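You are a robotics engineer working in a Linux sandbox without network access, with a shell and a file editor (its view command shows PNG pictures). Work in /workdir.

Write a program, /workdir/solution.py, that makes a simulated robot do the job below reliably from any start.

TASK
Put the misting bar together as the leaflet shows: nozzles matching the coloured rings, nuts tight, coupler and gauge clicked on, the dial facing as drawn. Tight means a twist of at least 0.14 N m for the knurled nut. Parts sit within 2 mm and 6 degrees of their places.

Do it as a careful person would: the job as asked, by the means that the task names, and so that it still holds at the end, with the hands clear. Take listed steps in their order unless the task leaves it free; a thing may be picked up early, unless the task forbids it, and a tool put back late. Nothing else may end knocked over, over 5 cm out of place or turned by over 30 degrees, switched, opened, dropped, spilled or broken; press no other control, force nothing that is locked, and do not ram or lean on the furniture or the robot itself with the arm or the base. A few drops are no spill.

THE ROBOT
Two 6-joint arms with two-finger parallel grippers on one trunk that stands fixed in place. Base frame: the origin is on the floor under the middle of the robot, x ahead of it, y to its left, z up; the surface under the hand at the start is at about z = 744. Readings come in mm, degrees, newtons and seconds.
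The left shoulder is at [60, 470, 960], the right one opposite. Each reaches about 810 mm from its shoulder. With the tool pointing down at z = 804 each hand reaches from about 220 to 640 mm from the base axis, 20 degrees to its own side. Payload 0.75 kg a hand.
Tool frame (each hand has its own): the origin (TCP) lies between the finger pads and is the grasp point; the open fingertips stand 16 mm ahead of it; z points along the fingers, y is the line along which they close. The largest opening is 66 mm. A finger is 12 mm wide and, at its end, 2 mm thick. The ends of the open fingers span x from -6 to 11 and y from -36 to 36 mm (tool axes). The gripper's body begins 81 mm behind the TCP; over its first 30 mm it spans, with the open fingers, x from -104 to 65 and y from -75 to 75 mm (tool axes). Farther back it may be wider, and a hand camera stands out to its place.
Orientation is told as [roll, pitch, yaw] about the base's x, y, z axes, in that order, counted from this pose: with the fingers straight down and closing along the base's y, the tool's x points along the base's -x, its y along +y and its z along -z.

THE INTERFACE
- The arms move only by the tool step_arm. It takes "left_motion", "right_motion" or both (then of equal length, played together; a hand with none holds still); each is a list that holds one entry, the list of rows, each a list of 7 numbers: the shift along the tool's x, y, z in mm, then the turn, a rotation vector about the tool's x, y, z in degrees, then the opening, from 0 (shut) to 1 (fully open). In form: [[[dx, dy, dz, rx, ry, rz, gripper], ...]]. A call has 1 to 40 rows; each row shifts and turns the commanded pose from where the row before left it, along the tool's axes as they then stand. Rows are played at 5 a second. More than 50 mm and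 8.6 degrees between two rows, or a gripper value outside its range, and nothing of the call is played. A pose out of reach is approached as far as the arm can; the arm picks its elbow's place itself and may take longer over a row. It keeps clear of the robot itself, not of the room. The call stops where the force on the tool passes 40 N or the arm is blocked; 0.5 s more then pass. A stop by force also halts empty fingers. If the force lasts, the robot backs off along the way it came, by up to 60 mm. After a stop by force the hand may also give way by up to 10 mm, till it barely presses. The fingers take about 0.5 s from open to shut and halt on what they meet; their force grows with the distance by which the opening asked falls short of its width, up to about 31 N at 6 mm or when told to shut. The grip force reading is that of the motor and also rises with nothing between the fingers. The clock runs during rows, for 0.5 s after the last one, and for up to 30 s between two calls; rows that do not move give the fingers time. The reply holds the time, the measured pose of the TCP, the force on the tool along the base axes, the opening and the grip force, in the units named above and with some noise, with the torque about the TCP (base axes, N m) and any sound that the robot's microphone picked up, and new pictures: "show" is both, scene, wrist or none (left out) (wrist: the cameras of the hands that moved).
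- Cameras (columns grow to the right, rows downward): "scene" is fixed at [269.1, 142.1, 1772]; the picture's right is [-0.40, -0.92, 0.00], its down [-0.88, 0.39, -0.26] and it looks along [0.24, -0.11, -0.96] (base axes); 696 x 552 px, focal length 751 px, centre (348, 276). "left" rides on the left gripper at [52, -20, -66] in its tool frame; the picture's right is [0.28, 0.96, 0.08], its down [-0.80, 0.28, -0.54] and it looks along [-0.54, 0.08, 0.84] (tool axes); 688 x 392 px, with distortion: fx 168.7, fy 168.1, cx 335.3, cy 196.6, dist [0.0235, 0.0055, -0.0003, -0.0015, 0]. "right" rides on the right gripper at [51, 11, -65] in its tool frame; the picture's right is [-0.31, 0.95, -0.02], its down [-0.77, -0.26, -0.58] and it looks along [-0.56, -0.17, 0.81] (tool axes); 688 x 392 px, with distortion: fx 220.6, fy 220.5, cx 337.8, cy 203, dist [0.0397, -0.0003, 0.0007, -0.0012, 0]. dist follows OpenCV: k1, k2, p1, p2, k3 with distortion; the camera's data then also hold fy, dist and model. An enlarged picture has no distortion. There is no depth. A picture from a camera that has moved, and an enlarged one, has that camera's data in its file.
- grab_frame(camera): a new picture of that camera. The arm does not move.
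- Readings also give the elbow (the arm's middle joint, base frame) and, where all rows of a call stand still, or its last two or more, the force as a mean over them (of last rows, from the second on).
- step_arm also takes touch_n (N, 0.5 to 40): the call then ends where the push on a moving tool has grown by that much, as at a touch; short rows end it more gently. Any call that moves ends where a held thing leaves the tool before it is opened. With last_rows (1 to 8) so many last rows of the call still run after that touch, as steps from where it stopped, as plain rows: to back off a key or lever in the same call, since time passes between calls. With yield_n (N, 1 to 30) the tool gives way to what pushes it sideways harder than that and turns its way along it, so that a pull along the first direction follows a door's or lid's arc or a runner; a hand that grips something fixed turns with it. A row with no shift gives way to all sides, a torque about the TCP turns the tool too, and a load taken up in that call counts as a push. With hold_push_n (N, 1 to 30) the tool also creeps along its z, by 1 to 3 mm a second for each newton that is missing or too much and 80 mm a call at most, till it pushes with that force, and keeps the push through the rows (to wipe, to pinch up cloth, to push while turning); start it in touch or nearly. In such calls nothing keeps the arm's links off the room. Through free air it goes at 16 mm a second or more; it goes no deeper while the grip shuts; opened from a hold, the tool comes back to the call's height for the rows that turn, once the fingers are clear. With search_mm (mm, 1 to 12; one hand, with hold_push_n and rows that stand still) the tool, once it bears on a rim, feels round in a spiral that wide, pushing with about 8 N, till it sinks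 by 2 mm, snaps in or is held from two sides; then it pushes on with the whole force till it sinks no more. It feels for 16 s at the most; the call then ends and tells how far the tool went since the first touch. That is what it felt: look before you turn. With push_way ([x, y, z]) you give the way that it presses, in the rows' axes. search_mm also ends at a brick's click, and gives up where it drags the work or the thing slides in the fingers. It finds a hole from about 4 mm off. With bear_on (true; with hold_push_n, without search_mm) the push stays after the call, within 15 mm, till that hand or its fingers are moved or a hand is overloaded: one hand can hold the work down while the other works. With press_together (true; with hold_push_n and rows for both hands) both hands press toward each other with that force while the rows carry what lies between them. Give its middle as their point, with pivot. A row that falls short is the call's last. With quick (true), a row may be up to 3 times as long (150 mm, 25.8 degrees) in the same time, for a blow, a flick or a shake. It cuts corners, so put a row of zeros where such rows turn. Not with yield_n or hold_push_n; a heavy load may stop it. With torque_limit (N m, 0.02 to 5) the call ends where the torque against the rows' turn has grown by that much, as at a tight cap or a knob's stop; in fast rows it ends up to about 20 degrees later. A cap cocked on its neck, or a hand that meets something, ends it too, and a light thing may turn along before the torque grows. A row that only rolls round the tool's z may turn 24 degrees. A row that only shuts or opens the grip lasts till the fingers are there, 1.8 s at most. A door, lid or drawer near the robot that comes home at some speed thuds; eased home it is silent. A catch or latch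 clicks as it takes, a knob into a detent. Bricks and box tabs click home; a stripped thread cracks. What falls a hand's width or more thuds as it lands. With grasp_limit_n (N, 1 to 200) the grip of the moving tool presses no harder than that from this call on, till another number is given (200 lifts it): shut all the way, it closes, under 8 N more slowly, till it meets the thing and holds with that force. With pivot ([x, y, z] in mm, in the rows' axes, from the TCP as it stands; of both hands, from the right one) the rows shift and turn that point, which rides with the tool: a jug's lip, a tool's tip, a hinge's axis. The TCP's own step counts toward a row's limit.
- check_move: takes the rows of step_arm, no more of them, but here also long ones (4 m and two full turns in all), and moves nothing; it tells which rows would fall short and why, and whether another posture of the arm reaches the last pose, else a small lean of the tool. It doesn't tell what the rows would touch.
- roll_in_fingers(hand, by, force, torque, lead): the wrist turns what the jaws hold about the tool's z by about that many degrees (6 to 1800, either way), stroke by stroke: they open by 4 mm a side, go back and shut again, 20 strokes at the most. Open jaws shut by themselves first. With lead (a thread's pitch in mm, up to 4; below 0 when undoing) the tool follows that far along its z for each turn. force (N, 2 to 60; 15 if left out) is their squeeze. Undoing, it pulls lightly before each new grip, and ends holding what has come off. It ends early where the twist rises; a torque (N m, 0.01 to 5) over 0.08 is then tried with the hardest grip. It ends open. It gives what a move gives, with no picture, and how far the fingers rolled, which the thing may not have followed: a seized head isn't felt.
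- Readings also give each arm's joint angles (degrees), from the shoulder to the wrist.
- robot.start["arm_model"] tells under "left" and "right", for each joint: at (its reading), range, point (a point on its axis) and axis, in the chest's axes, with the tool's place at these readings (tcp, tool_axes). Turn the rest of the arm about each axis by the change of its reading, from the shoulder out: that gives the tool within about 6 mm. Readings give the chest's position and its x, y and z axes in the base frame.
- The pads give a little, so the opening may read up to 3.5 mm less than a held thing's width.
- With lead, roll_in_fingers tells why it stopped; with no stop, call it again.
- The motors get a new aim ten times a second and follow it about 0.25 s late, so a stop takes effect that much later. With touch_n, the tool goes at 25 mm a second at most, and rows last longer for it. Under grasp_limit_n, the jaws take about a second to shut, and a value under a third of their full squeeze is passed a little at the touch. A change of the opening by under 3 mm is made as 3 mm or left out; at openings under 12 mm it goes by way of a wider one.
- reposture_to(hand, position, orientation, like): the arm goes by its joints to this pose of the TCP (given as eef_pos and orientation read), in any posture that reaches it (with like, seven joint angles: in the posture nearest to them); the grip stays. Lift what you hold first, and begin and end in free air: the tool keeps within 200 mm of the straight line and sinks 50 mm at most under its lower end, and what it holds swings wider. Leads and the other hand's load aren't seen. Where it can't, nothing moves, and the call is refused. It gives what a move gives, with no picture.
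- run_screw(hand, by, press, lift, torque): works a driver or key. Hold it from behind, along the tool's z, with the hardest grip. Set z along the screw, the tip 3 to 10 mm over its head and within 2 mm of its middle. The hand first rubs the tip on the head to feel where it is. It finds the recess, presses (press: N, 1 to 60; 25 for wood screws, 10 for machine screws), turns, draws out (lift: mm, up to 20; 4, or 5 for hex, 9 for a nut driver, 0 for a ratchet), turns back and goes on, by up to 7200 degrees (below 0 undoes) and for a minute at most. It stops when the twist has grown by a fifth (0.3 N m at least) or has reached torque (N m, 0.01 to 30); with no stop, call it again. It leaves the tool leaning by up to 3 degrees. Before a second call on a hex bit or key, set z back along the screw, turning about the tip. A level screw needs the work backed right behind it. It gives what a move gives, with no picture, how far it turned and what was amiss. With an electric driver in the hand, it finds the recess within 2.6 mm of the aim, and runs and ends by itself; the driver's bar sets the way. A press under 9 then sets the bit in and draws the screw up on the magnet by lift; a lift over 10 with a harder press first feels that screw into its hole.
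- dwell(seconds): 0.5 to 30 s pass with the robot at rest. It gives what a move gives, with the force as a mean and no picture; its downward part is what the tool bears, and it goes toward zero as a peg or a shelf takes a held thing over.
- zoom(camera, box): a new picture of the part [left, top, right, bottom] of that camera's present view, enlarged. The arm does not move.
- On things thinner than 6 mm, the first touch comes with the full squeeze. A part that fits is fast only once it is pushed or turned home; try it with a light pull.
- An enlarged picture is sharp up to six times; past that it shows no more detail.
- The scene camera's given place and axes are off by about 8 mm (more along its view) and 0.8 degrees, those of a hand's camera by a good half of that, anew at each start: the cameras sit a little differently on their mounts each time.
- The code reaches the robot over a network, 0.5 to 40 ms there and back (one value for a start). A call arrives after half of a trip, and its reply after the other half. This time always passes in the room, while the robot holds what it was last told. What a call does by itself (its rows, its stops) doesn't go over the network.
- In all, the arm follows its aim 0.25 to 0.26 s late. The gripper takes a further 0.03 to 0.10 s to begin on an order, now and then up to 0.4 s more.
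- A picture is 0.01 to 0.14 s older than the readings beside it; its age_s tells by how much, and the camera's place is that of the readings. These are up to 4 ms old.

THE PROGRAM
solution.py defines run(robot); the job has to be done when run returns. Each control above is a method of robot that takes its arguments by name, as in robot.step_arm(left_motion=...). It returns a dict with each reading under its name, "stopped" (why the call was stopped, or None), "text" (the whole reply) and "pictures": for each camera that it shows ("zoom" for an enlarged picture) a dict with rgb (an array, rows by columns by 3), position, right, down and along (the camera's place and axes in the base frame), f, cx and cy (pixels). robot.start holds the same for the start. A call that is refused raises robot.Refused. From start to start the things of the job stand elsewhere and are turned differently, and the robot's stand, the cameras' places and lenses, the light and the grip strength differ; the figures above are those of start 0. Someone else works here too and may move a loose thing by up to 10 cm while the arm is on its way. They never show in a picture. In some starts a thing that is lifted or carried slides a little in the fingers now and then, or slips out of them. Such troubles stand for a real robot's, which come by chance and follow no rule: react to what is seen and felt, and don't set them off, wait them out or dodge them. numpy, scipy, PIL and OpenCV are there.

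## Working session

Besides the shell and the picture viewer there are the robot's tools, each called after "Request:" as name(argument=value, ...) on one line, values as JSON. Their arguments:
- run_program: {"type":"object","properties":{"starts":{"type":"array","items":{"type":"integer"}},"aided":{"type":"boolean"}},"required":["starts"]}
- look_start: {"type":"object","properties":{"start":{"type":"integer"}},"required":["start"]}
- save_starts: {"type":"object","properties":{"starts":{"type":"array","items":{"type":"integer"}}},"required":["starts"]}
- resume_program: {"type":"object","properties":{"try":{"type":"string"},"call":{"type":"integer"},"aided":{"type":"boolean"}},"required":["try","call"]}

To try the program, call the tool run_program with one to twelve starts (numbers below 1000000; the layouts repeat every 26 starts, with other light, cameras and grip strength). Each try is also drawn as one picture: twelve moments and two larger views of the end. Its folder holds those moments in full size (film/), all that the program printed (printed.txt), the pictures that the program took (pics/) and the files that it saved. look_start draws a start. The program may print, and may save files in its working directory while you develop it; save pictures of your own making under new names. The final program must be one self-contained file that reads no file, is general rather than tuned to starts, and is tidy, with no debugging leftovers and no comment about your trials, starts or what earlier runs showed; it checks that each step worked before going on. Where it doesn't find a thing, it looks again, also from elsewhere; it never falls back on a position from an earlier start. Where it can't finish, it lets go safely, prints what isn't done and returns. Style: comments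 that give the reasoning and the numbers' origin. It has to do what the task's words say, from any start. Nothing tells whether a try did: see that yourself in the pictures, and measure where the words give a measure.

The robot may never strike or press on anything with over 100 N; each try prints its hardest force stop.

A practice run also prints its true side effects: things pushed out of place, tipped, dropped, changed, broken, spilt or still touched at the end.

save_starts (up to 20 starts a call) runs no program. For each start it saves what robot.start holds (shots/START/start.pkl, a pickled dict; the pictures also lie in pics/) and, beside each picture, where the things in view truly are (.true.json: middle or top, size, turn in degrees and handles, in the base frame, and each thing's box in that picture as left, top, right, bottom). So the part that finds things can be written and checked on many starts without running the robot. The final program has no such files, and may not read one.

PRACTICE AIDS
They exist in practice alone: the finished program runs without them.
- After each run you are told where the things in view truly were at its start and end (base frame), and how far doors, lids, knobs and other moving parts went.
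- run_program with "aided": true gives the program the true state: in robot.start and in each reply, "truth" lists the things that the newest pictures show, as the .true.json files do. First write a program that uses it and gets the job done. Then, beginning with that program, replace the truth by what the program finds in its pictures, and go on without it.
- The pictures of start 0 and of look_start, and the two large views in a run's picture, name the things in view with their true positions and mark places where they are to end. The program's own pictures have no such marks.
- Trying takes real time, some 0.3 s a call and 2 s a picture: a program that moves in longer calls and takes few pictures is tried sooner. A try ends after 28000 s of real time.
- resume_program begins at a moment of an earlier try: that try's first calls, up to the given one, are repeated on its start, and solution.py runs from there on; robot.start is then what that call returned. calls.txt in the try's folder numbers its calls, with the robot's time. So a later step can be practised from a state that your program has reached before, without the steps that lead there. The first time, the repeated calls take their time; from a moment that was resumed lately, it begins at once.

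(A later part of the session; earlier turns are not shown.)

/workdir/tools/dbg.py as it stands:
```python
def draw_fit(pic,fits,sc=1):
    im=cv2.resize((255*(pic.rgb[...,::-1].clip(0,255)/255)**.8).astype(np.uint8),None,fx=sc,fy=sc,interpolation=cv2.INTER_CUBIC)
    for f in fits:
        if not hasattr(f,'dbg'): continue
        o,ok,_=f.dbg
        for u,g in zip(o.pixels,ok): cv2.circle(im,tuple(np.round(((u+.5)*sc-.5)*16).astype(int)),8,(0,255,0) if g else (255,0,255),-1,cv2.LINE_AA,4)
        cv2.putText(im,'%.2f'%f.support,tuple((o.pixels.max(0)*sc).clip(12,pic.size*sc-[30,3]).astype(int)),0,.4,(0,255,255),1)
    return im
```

View /workdir/v/a.png

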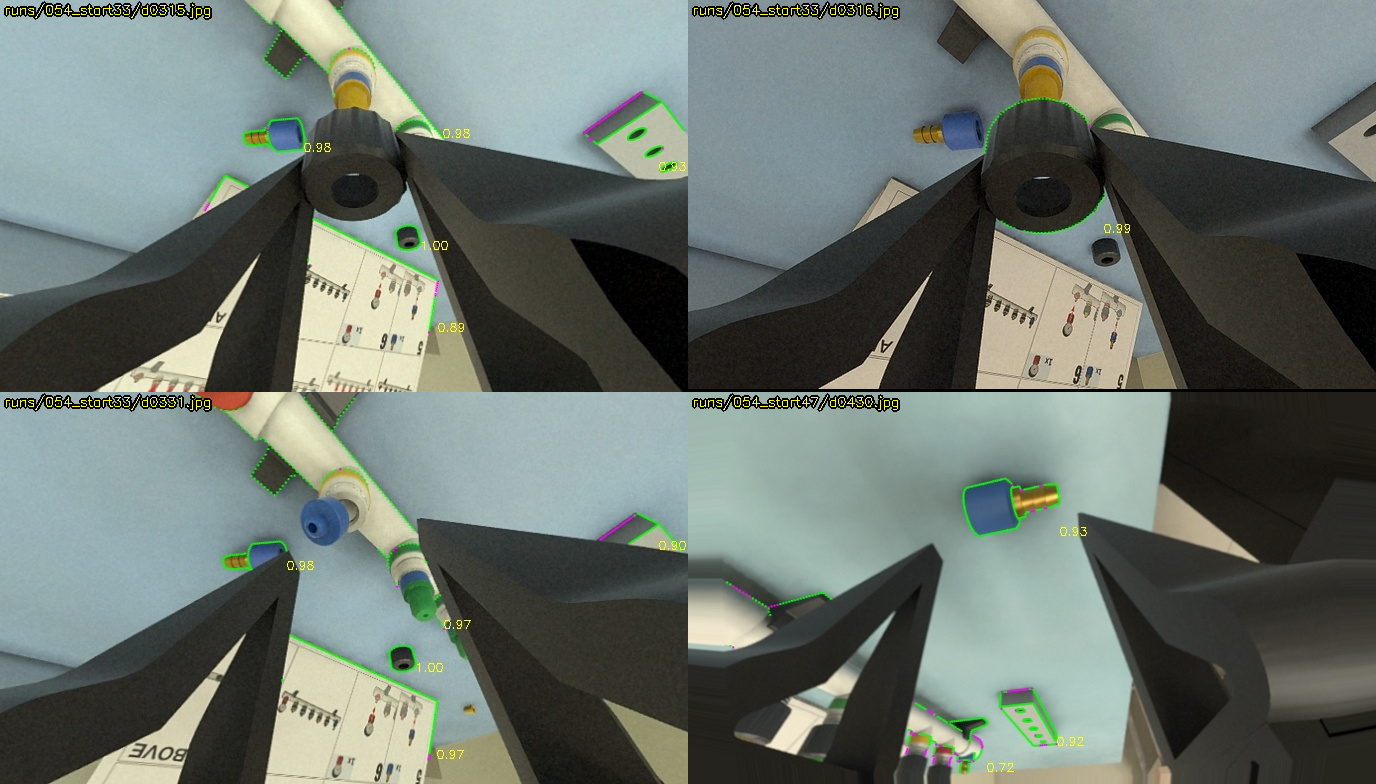

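```bash
cd /workdir && wc -l src/*.py && cat b.sh tools/build.py
```

```text
    93 src/a_geometry.py
   118 src/b_shapes.py
    91 src/c_belief.py
   286 src/d_vision.py
   116 src/e_arm.py
   186 src/f_motion.py
   252 src/g_bench.py
   202 src/h_plan.py
   203 src/i_handling.py
   421 src/j_job.py
  1968 total
cd /workdir; python3 tools/build.py tools/dbg.py tools/hooks.py "$@" && python3 -m py_compile solution.py
"""python3 tools/build.py [--final] [--skip=xyz] [extra.py ...] : src/*.py (+extras) -> solution.py ; lines ending in '# DBG' are dropped by --final"""
import glob,sys
def text(extra=(),skip='',final=False):
    fs=[f for f in sorted(glob.glob('/workdir/src/*.py')) if f.split('/')[-1][0] not in skip]+list(extra)
    t='\n\n\n'.join(open(f).read().strip('\n') for f in fs)+'\n'
    return ''.join(l for l in t.splitlines(True) if not(final and l.rstrip().endswith('# DBG')))
def load(g,skip=''):
    for f in sorted(glob.glob('/workdir/src/*.py')):
        if f.split('/')[-1][0] not in skip: exec(compile(open(f).read(),f,'exec'),g)
if __name__=='__main__':
    a=sys.argv[1:];skip=''.join(x[7:] for x in a if x.startswith('--skip='))
    open('/workdir/solution.py','w').write(text([x for x in a if x[:2]!='--'],skip,'--final' in a))
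```

```bash
cd /workdir && cat src/f_motion.py
```

```text
class Blocked(Exception):
    """A move that should have been free was stopped."""


def eased(count):
    """Shares of a way, row by row, that start and end slowly."""
    return (1 - np.cos(np.linspace(0, np.pi, int(count) + 2)[1:])) / 2


def line(start, by, pace=12):
    """Poses along a straight nudge, about `pace` mm apart."""
    by = np.pad(np.asarray(by, float), (0, 6 - len(by)))
    return [nudged(start, by * share) for share in eased(max(norm(by[:3]) / pace, norm(by[3:]) / 4))]


class Hand(Arm):
    """An arm that can be moved. The robot never tells the pose it is commanded to, and rows count
    from that pose, so `aim` keeps track of it."""

    RANGE = np.array([(-174, -103, 3, -174, 3, -174), (174, 69.8, 177, 174, 125, 174)])

    def __init__(self, rig, side):
        super().__init__(rig.belief, side, rig.robot.start)
        self.rig = rig
        self.aim = self.reading.copy()
        self.opening = OPEN
        self.failures = []  # true poses at which something went wrong; plans try others first

    def joints_at(self, aims):
        return solve(inverse(self.base) @ aims)

    def swing(self, start, end, pace=1.0):
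        """Aims that lead from one to another with all joints turning evenly."""
        start, end = self.joints_at(start), self.joints_at(end)
        poses = links(np.linspace(start, end, 21))[-1]
        steps = np.array([difference(b, a) for a, b in zip(poses, poses[1:])])
        rows = 20 * max(norm(steps[:, :3], axis=1).max() / 30, norm(steps[:, 3:], axis=1).max() / 5.2)
        return list(self.base @ links(start + np.outer(eased(rows / pace + 1), end - start))[-1])

    def row_to(self, pose):
        # The robot rounds rows to 0.1 mm and 0.01 degrees.
        step = inverse(self.aim) @ pose
        move, twist = step[:3, 3].round(1), turn_vector(step[:3, :3]).round(2)
        self.aim = self.aim @ frame(turn(twist), move)
        return [*move.tolist(), *twist.tolist(), min(float(self.opening) / OPEN, 1.0)]

    def play(self, aims, **options):
        """Go through the aims, a row each, kept within the joints' ranges and a row's limits."""
        rows = []
        for aim in self.base @ links(self.joints_at(np.array(aims)).clip(*self.RANGE))[-1]:
            start, by = self.aim, difference(aim, self.aim)
            count = int(max(norm(by[:3]) / 49, norm(by[3:]) / 8.4)) + 1
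            rows += [self.row_to(nudged(start, by * (k + 1) / count)) for k in range(count)]
        for first in range(0, len(rows), 40):
            reply = self.rig.call("step_arm", **{self.side + "_motion": [rows[first:first + 40]]}, **options)
            if reply["stopped"] or "out of reach" in reply["text"]:
                self.aim = self.reading.copy()
                raise Blocked(reply["stopped"] or "a pose was out of reach")
        return reply

    def nudge(self, by, pace=12):
        return self.play(line(self.aim, by, pace))

    def grip(self, opening):
        """Open or shut the fingers. A stop halts them too, so they are then told once more."""
        self.opening = opening
        for _ in range(2):
            with contextlib.suppress(Blocked):
                return self.play([self.aim] * 2)

    def settle(self):
        """Make the aim known after the robot has shifted it by itself: a move by the joints, even
        to where the hand already is, sets the aim outright."""
        self.aim = self.reading.copy()
        orientation = Rotation.from_matrix((self.aim @ DOWN)[:3, :3]).as_euler("xyz", degrees=True)
        with contextlib.suppress(Blocked):
            self.rig.call("reposture_to", hand=self.side, position=self.aim[:3, 3].tolist(),
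                          orientation=orientation.tolist(), like=self.angles.tolist())

    def press(self, aims, push, **options):
        """Go through the aims while bearing straight down with `push` newtons."""
        self.play(aims, hold_push_n=push, push_way=(-self.pose()[2, :3]).tolist(), **options)

    def feel_round(self):
        """Let the robot feel in a spiral for the way down. It reports success as a stop."""
        self.settle()
        with contextlib.suppress(Blocked):
            self.press([self.aim] * 2, 3, search_mm=4)
        self.settle()

    def turned(self, angle):
        """The aim, turned about the upright through the fingertips."""
        pivot = shift(*apply(self.pose(), PAD))
        return pivot @ spin("z", angle) @ inverse(pivot) @ self.aim

    def backlash(self, pose):
        """So far the aim has to come down before a hand that has risen to this pose follows it."""
        return 8 + 3.4 * RAD * norm(pose[:2, 3] - self.base[:2, 3])

    def correction(self, goal, turn=False):
        """The nudge that should bring the tool down to a true pose, given the joints' friction."""
        by = difference(goal, self.pose()) * np.repeat([1, turn], 3)
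        lead = self.aim[:3, 3] - self.reading[:3, 3]
        out, across = spin("z", self.joints[0])[:3, :2].T
        # The waist only starts once its aim leads by about 0.12 degrees.
        side = np.sign(by[:3] @ across) * across
        if by[:3] @ side > 0.4:
            by[:3] += side * max(0, 0.12 * RAD * norm(self.reading[:2, 3] - self.base[:2, 3]) - lead @ side)
        # Going in or out, shoulder and elbow work against each other. The one that has to reverse
        # sticks, and the tool drops; so no more of that is asked than the descent makes up for.
        outward, downward = self.joints_at(shift(*np.c_[out, -UP]) @ self.reading)[:, 1] - self.joints[1]
        limit = max(-by[2], 1) * max(downward / max(outward, 1e-3), 0.6 * (self.joints[2] > 70))
        by[:3] += out * (np.clip(by[:3] @ out, -limit, limit) - by[:3] @ out)
        return by

    def land(self, goal):
        """Come down on a true pose in shrinking steps; that is good to about a millimetre. Always
        sinking keeps the friction on one side. Only the first step turns, as turns shake the wrist."""
        for attempt in range(3):
            error = difference(goal, self.pose())
            if attempt or norm(error[3:]) > 3:
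                aim = nudged(self.aim, error)
                aim[2, 3] = self.reading_for(goal)[2, 3] + 25 + self.backlash(goal)
                self.play(line(self.aim, difference(aim, self.aim), 20) + line(aim, -self.backlash(goal) * UP))
            for step, share in enumerate((0.35, 0.35, 0, 0)):
                error = difference(goal, self.pose())
                log("  land", self.side, error, (self.aim - self.reading)[:3, 3], self.joints[2])  # DBG
                if error[2] < -1.5:
                    self.nudge(self.correction(shift(z=-error[2] * share) @ goal, turn=step == 0), 6)
            error = difference(goal, self.pose())
            log("  landed", attempt, error)  # DBG
            if norm(error[:2]) < 2.8 and error[2] < 4:
                return
        self.failures.append(goal)

    def sink(self, goal, aside=(0, 0)):
        """Go down to a true pose until something bears the hand with 5 N; all but the last 9 mm of
        the way lie `aside`. Gives the height that is left."""
        free = np.clip(self.force[2], 1.5, 3)
        for _ in range(20):
            height = self.pose()[2, 3] - goal[2, 3]
            if height < 0.6 or self.force[2] > free + 5:
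                break
            height = max(height - 4.5, -1)
            by = self.correction(shift(*np.multiply(aside, height > 9), height) @ goal)
            self.nudge(by[:3] * (0.7, 0.7, 1), 0.7)
            log("  sink", difference(self.pose(), goal), (self.aim - self.reading)[:3, 3], self.force)  # DBG
        return self.pose()[2, 3] - goal[2, 3]


class Rig:
    def __init__(self, robot):
        self.robot, self.belief = robot, Belief()
        self.clicks = 0  # how many have been heard
        self.hands = [Hand(self, side) for side in ("left", "right")]
        self.scene = Camera(self.belief, "scene", None, robot.start, np.eye(4), (8, 8, 10, 0.7, 0.7, 0.7))

    def call(self, control, **arguments):
        try:
            reply = getattr(self.robot, control)(**arguments)
        except self.robot.Refused as refusal:
            log("REFUSED", refusal)  # DBG
            raise Blocked(refusal) from refusal
        self.clicks += any(line.startswith("heard") and ("snap" in line or "click" in line)
                           for line in reply["text"].splitlines())
        note_call(self, control, reply)  # DBG
        if "left_eef_pos" in reply:
            for hand in self.hands:
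                hand.read(reply)
        return reply

    def picture(self, camera, points=None):
        """The camera's whole view, or as much of it as shows the points, enlarged."""
        if camera.parent:
            camera.parent.blur((0.15, 0.15, 0.15, 0.05, 0.05, 0.05))  # a soft arm is never quite still
        if points is None:
            return Picture(self.call("grab_frame", camera=camera.name)["pictures"][camera.name], camera)
        lens = camera.lens
        size = np.array(lens["rgb"].shape[1::-1])
        seen = apply(inverse(camera.pose()), points)
        pixels = seen[:, :2] / np.maximum(seen[:, 2:], 1) * lens["f"] + (lens["cx"], lens["cy"])
        low, high = pixels.min(0).clip(0, size), pixels.max(0).clip(0, size)
        half = size / 2 * np.clip(((high - low + 16) / size).max(), 1 / 6, 1)  # sharp up to six times
        middle = ((low + high) / 2).clip(half, size - half)
        box = np.r_[middle - half, middle + half].round().tolist()
        return Picture(self.call("zoom", camera=camera.name, box=box)["pictures"]["zoom"], camera)
```

```bash
cd /workdir && cat src/j_job.py
```

```text
# ----------------------------------------------------------------------------------------------
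# The job.
# ----------------------------------------------------------------------------------------------

# Heights over its seat at which a part first meets what it goes on, and at which it is safely on.
ENTRY = {"strainer": (22, 10), "nozzle": (6, 3), "nut": (28, 4), "coupler": (16, 6), "gauge": (16, 6)}
PITCH = 2.15  # of the nuts, from their sinking
JOSTLE = (1.5, 1.5, 0, 0, 0, 0.5)  # the loose bar moves about this much when it is worked on
ASKEW = (2, 2, 6, 11, 11, 10)  # about so far off is a part that has stuck on its way into a seat

# One carry of a part: the tool's poses at both ends, and the seat or the place on the table.
Leg = collections.namedtuple("Leg", "hand part width start end place seat")


class Unfinished(Exception):
    """A step can't be done."""


class Seat:
    """One place on the bar that is to get a part."""

    def __init__(self, kind, x):
        self.kind, self.x = kind, x
        self.step = kind.split()[-1]
        self.place = shift(x, 0, SEAT_HEIGHT[self.step])
        self.spread = (0.6, 0.6, 0.8, 1.5, 1.5, 4 * (kind == "gauge"))  # of a part that rests in it
        self.part = None
        self.tried = self.turned = self.fast = False
        self.stops = 0

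    def holds(self, part):
        """Whether a part that rides on the bar sits low and straight here."""
        miss = difference(part.local(), self.place)
        return miss[2] < 3 and norm(miss[3:5]) < 8

    @property
    def done(self):
        return bool(self.part and (self.fast or self.step in ("strainer", "nozzle")))


class Job(Handler):
    def __init__(self, robot):
        super().__init__(robot)
        # In the leaflet's order.
        self.seats = [Seat(kind, x) for kinds in (["strainer"] * 5, NOZZLES, ["nut"] * 5) for kind, x in zip(kinds, PORT_X)]
        self.seats += [Seat(kind, x) for kind, x in STUB_X.items()]
        self.table_outline = self.bar_home = None

    def stack(self, seat):
        return [other.part for other in self.seats if other.x == seat.x and other.part]

    def spare(self, seats):
        """The parts that are still to be fitted to these seats."""
        fitted = [seat.part for seat in self.seats]
        return [part for part in self.parts if part not in fitted and any(part.kind == seat.kind for seat in seats)]

    def misplaced(self, seats):
        """Those of them that are stuck on the bar, askew or the wrong way round."""
        return [part for part in self.spare(seats) if part.parent is self.bar]

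    def open_seats(self):
        """The seats that are left of the first step that isn't done."""
        seats = [seat for seat in self.seats if not seat.done]
        return [seat for seat in seats if seat.step == seats[0].step]

    def review(self, picture, fallen=True):
        """Parts can also be knocked or taken out of their seats, as long as nothing holds them."""
        super().review(picture, fallen)
        held_down = [seat.x for seat in self.seats if seat.turned or seat.fast]
        for seat in self.seats:
            if seat.part and self.bar.known and seat.x not in held_down and self.vanished(picture, seat.part):
                log("unseated", seat.kind, seat.x)  # DBG
                seat.part.parent = seat.part = None

    def discover(self, picture, fallen=True):
        """A missing part may also be in a seat that it was brought to."""
        for seat in self.seats:
            part = next((part for part in self.missing() if part.kind == seat.kind), None)
            if part and self.bar.known and seat.tried and not seat.part and not self.misplaced([seat]):
                part.attach(self.bar, seat.place, seat.spread)
                if not self.measure(picture, part, support=0.7, slide=ASKEW):
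                    part.parent = None
                elif seat.holds(part):
                    log("reseated", seat.kind, seat.x)  # DBG
                    seat.part = part
        super().discover(picture, fallen)

    def reach_seat(self, seat):
        # The fingertips end just above the port, nearer than the terrain's margins allow.
        place = self.bar.pose() @ shift(z=5 * (seat.step == "strainer")) @ seat.place
        return Reach(self.hands, seat.kind, place, self.terrain(*self.stack(seat), *self.misplaced([seat])))

    def relays(self, part):
        """Places at which a part can be set down on its way: roomy spots among the other things."""
        terrain = self.terrain(part)
        spots = np.array([spot for spot in itertools.product(*(np.arange(*r, 15.0) for r in WORK_AREA))
                          if cv2.pointPolygonTest(self.table_outline, spot, False) > 0])
        spans = np.array([norm(spots - hand.base[:2, 3], axis=1) for hand in self.hands])
        room = terrain.room(spots)
        merit = np.minimum(room, 75) - 0.25 * np.maximum(spans.max(0) - 570, 0) - np.maximum(spans.min(0) - 580, 0)
        tilt = np.arccos(np.clip(part.pose()[2, 2], -1, 1)) / RAD
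        rests = RESTS[part.kind] + (180,) * (part.kind == "nut")
        tips = [tip for tip in rests if abs(tip) < tilt + 60]  # never farther from upright
        relays = []
        for _ in range(8):
            best = merit.argmax()
            merit[norm(spots - spots[best], axis=1) < 70] = -np.inf
            for tip in tips:
                if room[best] > (28 if tip == 0 else 65 if part.kind == "gauge" else 42):
                    headings = np.arange(0, 360, 45) if tip or part.kind == "gauge" else [0]
                    places = shift(*spots[best], self.level()) @ spin("z", headings) @ resting(part.kind, tip)
                    relays += [Reach(self.hands, part.kind, place, terrain) for place in places]
        return relays

    def pairing(self, seats):
        """The parts at hand, how to take each, how to reach each seat, and the cost of each pair."""
        held = [part for hand in self.hands for part in self.held_by(hand)]
        parts = held or self.misplaced(seats) or [part for part in self.spare(seats) if part.known]
        starts = [None if held else self.reach(part) for part in parts]
        taking = [start.costs if start else holding_costs(self.hands, part) for start, part in zip(starts, parts)]
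        goals = [self.reach_seat(seat) for seat in seats]
        costs = [[min((first + goal.costs).min(), first.min() + goal.costs.min() + RELAY_COST)
                  if part.kind == seat.kind else np.inf for seat, goal in zip(seats, goals)]
                 for part, first in zip(parts, taking)]
        return parts, starts, taking, goals, np.reshape(costs, (len(parts), len(seats)))

    def plan(self, seats):
        """Pair parts with seats; for the easiest pair that can be served, if any, give the next leg."""
        parts, starts, taking, goals, costs = self.pairing(seats)
        for p, s in sorted(zip(*linear_sum_assignment(costs.clip(0, 100))), key=lambda pair: costs[pair]):
            cost, hand, grasp, stop = first_leg(taking[p], goals[s], [])
            if cost > costs[p, s] + 1 and np.isfinite(taking[p].min() + goals[s].costs.min()):
                cost, hand, grasp, stop = first_leg(taking[p], goals[s], self.relays(parts[p]))
            if np.isfinite(cost):
                log("LEG", parts[p].kind, parts[p].pose()[:2, 3], self.hands[hand].side, "cost %.1f" % cost, "to", seats[s].x if stop is goals[s] else stop.place[:3, 3], "lean", np.degrees(np.arccos(-np.array([starts[p].poses[hand, grasp, 2, 2] if starts[p] else 0, stop.poses[hand, grasp, 2, 2]]).clip(-1, 1))))  # DBG
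                return Leg(self.hands[hand], parts[p], grasps(parts[p].kind)[1][grasp],
                           starts[p] and starts[p].poses[hand, grasp], stop.poses[hand, grasp],
                           stop.place, seats[s] if stop is goals[s] else None)
        return None

    def release(self, hand):
        """Let go after bearing on the bar. The push is ended first, or the hand would drop."""
        self.bar.blur(JOSTLE)
        hand.settle()
        self.let_go(hand)

    def put_away(self):
        """Set down whatever a hand holds."""
        for hand in self.hands:
            for part in self.held_by(hand):
                holding = holding_costs(self.hands, part)
                stop = min(self.relays(part), key=lambda stop: (stop.costs + holding).min(), default=None)
                if stop and np.isfinite((stop.costs + holding).min()):
                    self.set_down(hand, part, stop.best(holding)[1], stop.place)

    def make_room(self, cost, trouble):
        """The bar may shield a part from a leaning hand, or stand too far out. Slide it, no farther
        than it takes to bring down the given cost function."""
        self.put_away()
        start, place = self.bar.pose(), self.bar.place
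        around, outside = self.terrain(self.bar, *(seat.part for seat in self.seats)), surface(self.bar.pieces, 8)
        reach = Reach(self.hands, "bar", start, self.terrain())
        best = np.inf, None, None
        for by in np.concatenate([ring(0, radius) for radius in (20, 40, 70)]):
            ending = np.array([strain(hand, shift(*by) @ poses) for hand, poses in zip(self.hands, reach.poses)])
            way = shift(*np.outer(by, (0.25, 0.5, 0.75, 1)), z=1) @ start
            total = norm(by) / 15 + around.crowding(way, outside).max() + (reach.costs + ending).min()
            if total < best[0]:
                self.bar.place = shift(*by) @ place
                best = min(best, (total + cost(), by, ending), key=lambda option: option[0])
                self.bar.place = place
        total, by, ending = best
        log("ROOM", trouble, total, by)  # DBG
        if np.isinf(total) or any(map(self.held_by, self.hands)):
            raise Unfinished(trouble)
        hand, pose, width = reach.best(ending)
        if self.seize(self.bar, hand, pose, width):
            hold = inverse(hand.pose()) @ self.bar.pose()
            hand.press(line(hand.aim, by, 3), 3)
            self.bar.place = shift(*difference(hand.pose() @ hold, self.bar.pose())[:2]) @ self.bar.place
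            self.bar_home = self.bar.pose()
            self.release(hand)
            self.look(hand)

    def insert(self, hand, part, pose, seat):
        """Lower the held part into its seat and let go of it. If it doesn't go in, it stays held."""
        entry, enough = ENTRY[seat.step]
        below = self.stack(seat)
        self.travel(hand, shift(z=entry + 30) @ pose)
        self.look(hand)
        if not self.bar.known or self.stack(seat) != below:
            return
        if not self.check_hold(hand, part):
            return self.put_away()
        place = self.bar.pose() @ seat.place
        goal = self.pose_for(part, place)
        if apart(goal, pose) > 0.28:
            log("far from plan", difference(goal, pose))  # DBG
            return
        clicks, seat.tried = self.clicks, True
        # The part beneath may stand a millimetre off the middle. A nut has to pass over it, and yet
        # meet the thread on its middle, or that jerks the bar and the loose nozzles hop off.
        aside = 0.7 * difference(below[-1].pose(), place)[:2] if below else (0, 0)
        hand.land(shift(*aside, entry + 6) @ goal)
        left = hand.sink(goal, aside)
        if seat.step == "nut" and left > enough:  # drawn off again, it might take the nozzle along
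            log("caught", left)  # DBG
            hand.feel_round()
            self.bar.blur(2 * np.array(JOSTLE))
            left = hand.pose()[2, 3] - goal[2, 3]
        log("inserted", seat.kind, seat.x, left)  # DBG
        self.bar.blur(JOSTLE)
        seat.fast = seat.step in STUB_X and self.clicks > clicks  # an easy fit clicks on already
        if left > enough and not seat.fast:
            hand.failures.append(pose)
            self.lift(hand)
            if seat.step == "nut":  # it hides the nozzle, which may have come off
                self.put_away()
                self.look_down_on(hand, goal[:3, 3], 160)
            return
        part.attach(self.bar, seat.place, seat.spread)
        seat.part = part
        self.let_go(hand)
        if not seat.fast:
            self.inspect(hand, seat)

    def inspect(self, hand, seat):
        """Check from just above that a part sits low and straight in its seat. Else the seat counts as
        empty again, and the part is taken anew or looked for."""
        self.look(hand)
        part = seat.part
        if part and part.known and not seat.turned:
            if not self.measure(self.close_up(hand, part), part, slide=ASKEW):
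                part.parent = None
            log("seated", bool(part.parent), difference(part.local(), seat.place))  # DBG
            if not (part.known and seat.holds(part)):
                seat.part = None

    def uncover(self, seat):
        """Take a loose part off again, since one beneath it has gone."""
        reach = self.reach_seat(seat)
        if np.isinf(reach.costs.min()):
            raise Unfinished(f"a part is missing under a {seat.kind}")
        if self.take(seat.part, *reach.best()):
            seat.part = None

    def bring(self, seats):
        """Get a part one leg nearer to one of these empty seats."""
        if not any(part.known for part in self.spare(seats)):
            raise Unfinished(f"no {seats[0].kind} was found")
        leg = self.plan(seats)
        if not leg:
            self.make_room(lambda: self.pairing(seats)[-1].min(), f"a {seats[0].kind} is out of reach")
        elif leg.start is None or self.take(leg.part, leg.hand, leg.start, leg.width):
            if leg.seat:
                self.insert(leg.hand, leg.part, leg.end, leg.seat)
            else:
                self.set_down(leg.hand, leg.part, leg.end, leg.place)

    def dial_is_right(self, hand, gauge):
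        """The gauge's outline is the same from both sides, so look at the face that is turned to the
        robot: the dial is about as pale as the tube beneath it, the back a third as pale."""
        side = -np.sign(self.bar.pose()[0, 1])
        spot = apply(gauge.pose(), (0, 45 * side, 0))
        bearing = heading(-side * self.bar.pose()[:3, 1]) - heading(spot - hand.base[:3, 3])
        self.look_down_on(hand, spot, 170, wrap(bearing))
        picture = self.picture(hand.camera)
        view, brightness = View(picture, self.in_sight()), []
        for thing, points in ((gauge, apply(GAUGE_HEAD, np.insert(ring(0, 8), 2, 9 * side, axis=1))),
                              (self.bar, [(x, 16 * side, TUBE_HEIGHT + 4) for x in range(170, 210, 4)])):
            points = apply(thing.pose(), points)
            pixels = picture.project(points)
            shown = picture.shows(pixels) & [hit >= 0 and view.items[hit][0] is thing for hit in view.first_hits(pixels)]
            if shown.sum() < 3:
                return True
            brightness.append(np.median(sample(picture.rgb, pixels[None, shown])))
        log("dial", side, *map(float, brightness))  # DBG
        return (brightness[0] > 0.55 * brightness[1]) == (side < 0)

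    def click_on(self, seat):
        """Take the coupler or the gauge anew where it rests, as upright as a hand can, since a leaning
        wrist gives way. Press harder and harder till it clicks: that takes up to about 25 N."""
        part = seat.part
        reach = self.reach(part)
        if np.isinf(reach.costs.min()):
            return self.make_room(lambda: self.reach(part).costs.min(), f"the {part.kind} can't be pressed")
        hand, pose, width = reach.best()
        hold = inverse(part.pose()) @ pose
        if part.kind == "gauge" and not self.dial_is_right(hand, part):
            part.place, seat.part = part.place @ spin("z", 180), None
            return
        if not (part.known and self.seize(part, hand, part.pose() @ hold, width)):
            return self.inspect(hand, seat)
        if part.kind == "gauge":  # once it has clicked, it no longer swivels
            hand.press([hand.turned(difference(self.bar.pose() @ hold, hand.pose())[5])] * 4, 2)
        clicks, pushes = self.clicks, [15, 22, 26, 30, 30]
        with contextlib.suppress(Blocked):  # the joints' friction may take the reading over its limit
            while pushes and self.clicks == clicks:
                log("press", pushes[0], hand.force, difference(self.bar.pose() @ hold, hand.pose())[3:])  # DBG
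                hand.press([hand.aim] * 12, pushes.pop(0), yield_n=2)
        seat.fast = self.clicks > clicks
        if seat.fast:
            part.attach(self.bar, shift(seat.x, 0, COLLAR_TOP), seat.spread)
        else:
            part.blur(seat.spread)
            hand.failures.append(pose)
        self.release(hand)

    def screw(self, seat):
        """Give a nut one stroke. It is tight once it is seen to be down and resists the turn."""
        nut = seat.part

        def strokes():
            stroke = best_stroke(self.hands, nut.pose(), self.terrain(*self.stack(seat)))[1]
            return 1080 / (5 * len(stroke)) if len(stroke) else np.inf

        if strokes() > 20:
            return self.make_room(strokes, "a nut can't be turned")
        hand, stroke = best_stroke(self.hands, nut.pose(), self.terrain(*self.stack(seat)))
        nut.attach(self.bar, shift(seat.x, 0, nut.local()[2, 3]), (0.2, 0.2, 0.8, 0, 0, 0))
        if not self.seize(nut, hand, nut.pose() @ stroke[0], HOLDS["nut"][1]):
            return self.inspect(hand, seat)
        log("stroke", seat.x, hand.side, 5 * len(stroke) - 5, "nut", nut.local()[2, 3], "bar", self.bar.pose()[:2, 3], heading(self.bar.pose()[:3, 0]))  # DBG
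        # A swinging tool drags the bar by some millimetres, so each stroke also leads back a little.
        if not any(other.turned for other in self.seats) or apart(self.bar.pose(), self.bar_home) > 0.2:
            self.bar_home = self.bar.pose()
        seat.turned = True
        back = (self.bar_home @ nut.local() - nut.pose())[:2, 3].clip(-6, 6)
        turned, stiff = self.twist(hand, shift(*np.linspace(0, back, len(stroke)).T) @ nut.pose() @ stroke)
        nut.place = shift(z=-PITCH * turned / 360) @ nut.place
        # The more often it resists, the less its measured height has to bear that out.
        seat.stops += stiff
        seat.fast = stiff and nut.local()[2, 3] < NUT_HOME + min(seat.stops, 3) and self.nip_up(hand)
        if stiff and not seat.fast: log("stiff", seat.x, turned, nut.local()[2, 3])  # DBG
        self.release(hand)

    def twist(self, hand, poses):
        """Turn a nut through these true tool poses. Gives how far it went, and whether it then
        resisted. The light push starts the thread and keeps the bar from being lifted."""
        joints = np.array([hand.joints_at(hand.reading_for(pose)) for pose in poses])
        aims = hand.base @ links(joints + hand.joints_at(hand.aim) - joints[0])[-1]
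        stiff = False
        try:
            hand.press(aims[1:], 3, torque_limit=0.12)  # a free nut takes next to nothing
        except Blocked as stop:
            stiff = "torque" in str(stop)
        return 5 * norm(joints - hand.joints, axis=1).argmin(), stiff

    def nip_up(self, hand):
        """Go on in small turns until the twist is well over the 0.14 N m that the task asks for, as
        the reading includes some 0.05 N m of friction. At about 0.3 the bar turns on the table."""
        twists = []
        while len(twists) < 6 and max(twists[1:], default=0) < 0.27:
            hand.press([hand.turned(-4)], 6)
            twists.append(hand.torque[2])
        log("nip", *twists)  # DBG
        return max(twists) > 0.22

    def advance(self, seats):
        """Make the next move for the open seats of a step."""
        empty = [seat for seat in seats if not seat.part]
        covers = [upper for lower, upper in itertools.combinations(self.seats, 2)
                  if lower in empty and upper.x == lower.x and upper.part]
        if any(covers or part not in self.spare(empty) for hand in self.hands for part in self.held_by(hand)):
            self.put_away()
        elif covers:
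            self.uncover(covers[-1])
        elif empty:
            self.bring(empty)
        elif seats[0].step == "nut":
            self.screw(seats[0])
        else:
            self.click_on(seats[0])

    def work(self):
        """Go through the leaflet's steps. Every move begins with a new look and a new plan, so one
        that went wrong is simply followed by another."""
        moves = collections.Counter()
        while seats := self.open_seats():
            progress = sum(seat.done + bool(seat.part) for seat in self.seats)
            if not moves[progress] and progress in (10, 20, 25, 30, 31, 32, 33): save(self, f"p{progress}")  # DBG
            moves[progress] += 1
            if moves[progress] > (45 if seats[0].turned else 20):
                raise Unfinished(f"the {seats[0].step} step didn't succeed after many tries")
            with self.guarded():
                self.search([self.bar] + self.spare(seats))
                if not self.bar.known:
                    raise Unfinished("the bar wasn't found")
                if self.open_seats() == seats:
                    self.advance(seats)

    def prepare(self):
        self.survey()
        with self.guarded():
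            self.search(self.things)
        if not self.bar.known:
            raise Unfinished("the bar wasn't found")
        self.table_outline = cv2.convexHull(np.array([t.pose()[:2, 3] for t in self.known()], np.float32))
        save(self, "prep")  # DBG

    def withdraw(self):
        """Leave the hands empty and clear of the work."""
        for _ in range(3):
            with self.guarded():
                self.put_away()
                for hand in self.hands:
                    self.park(hand)


def run(robot):
    job = Job(robot)
    try:
        job.prepare()
        job.work()
    except Unfinished as trouble:
        print(f"Stopped: {trouble}.")
        log("UNFINISHED", trouble)  # DBG
    job.withdraw()
    undone = [f"{seat.kind} at {seat.x} mm is {'loose' if seat.part else 'missing'}"
              for seat in job.seats if not seat.done]
    print(f"Not done: {', '.join(undone)}." if undone else "The misting bar is assembled.")
```

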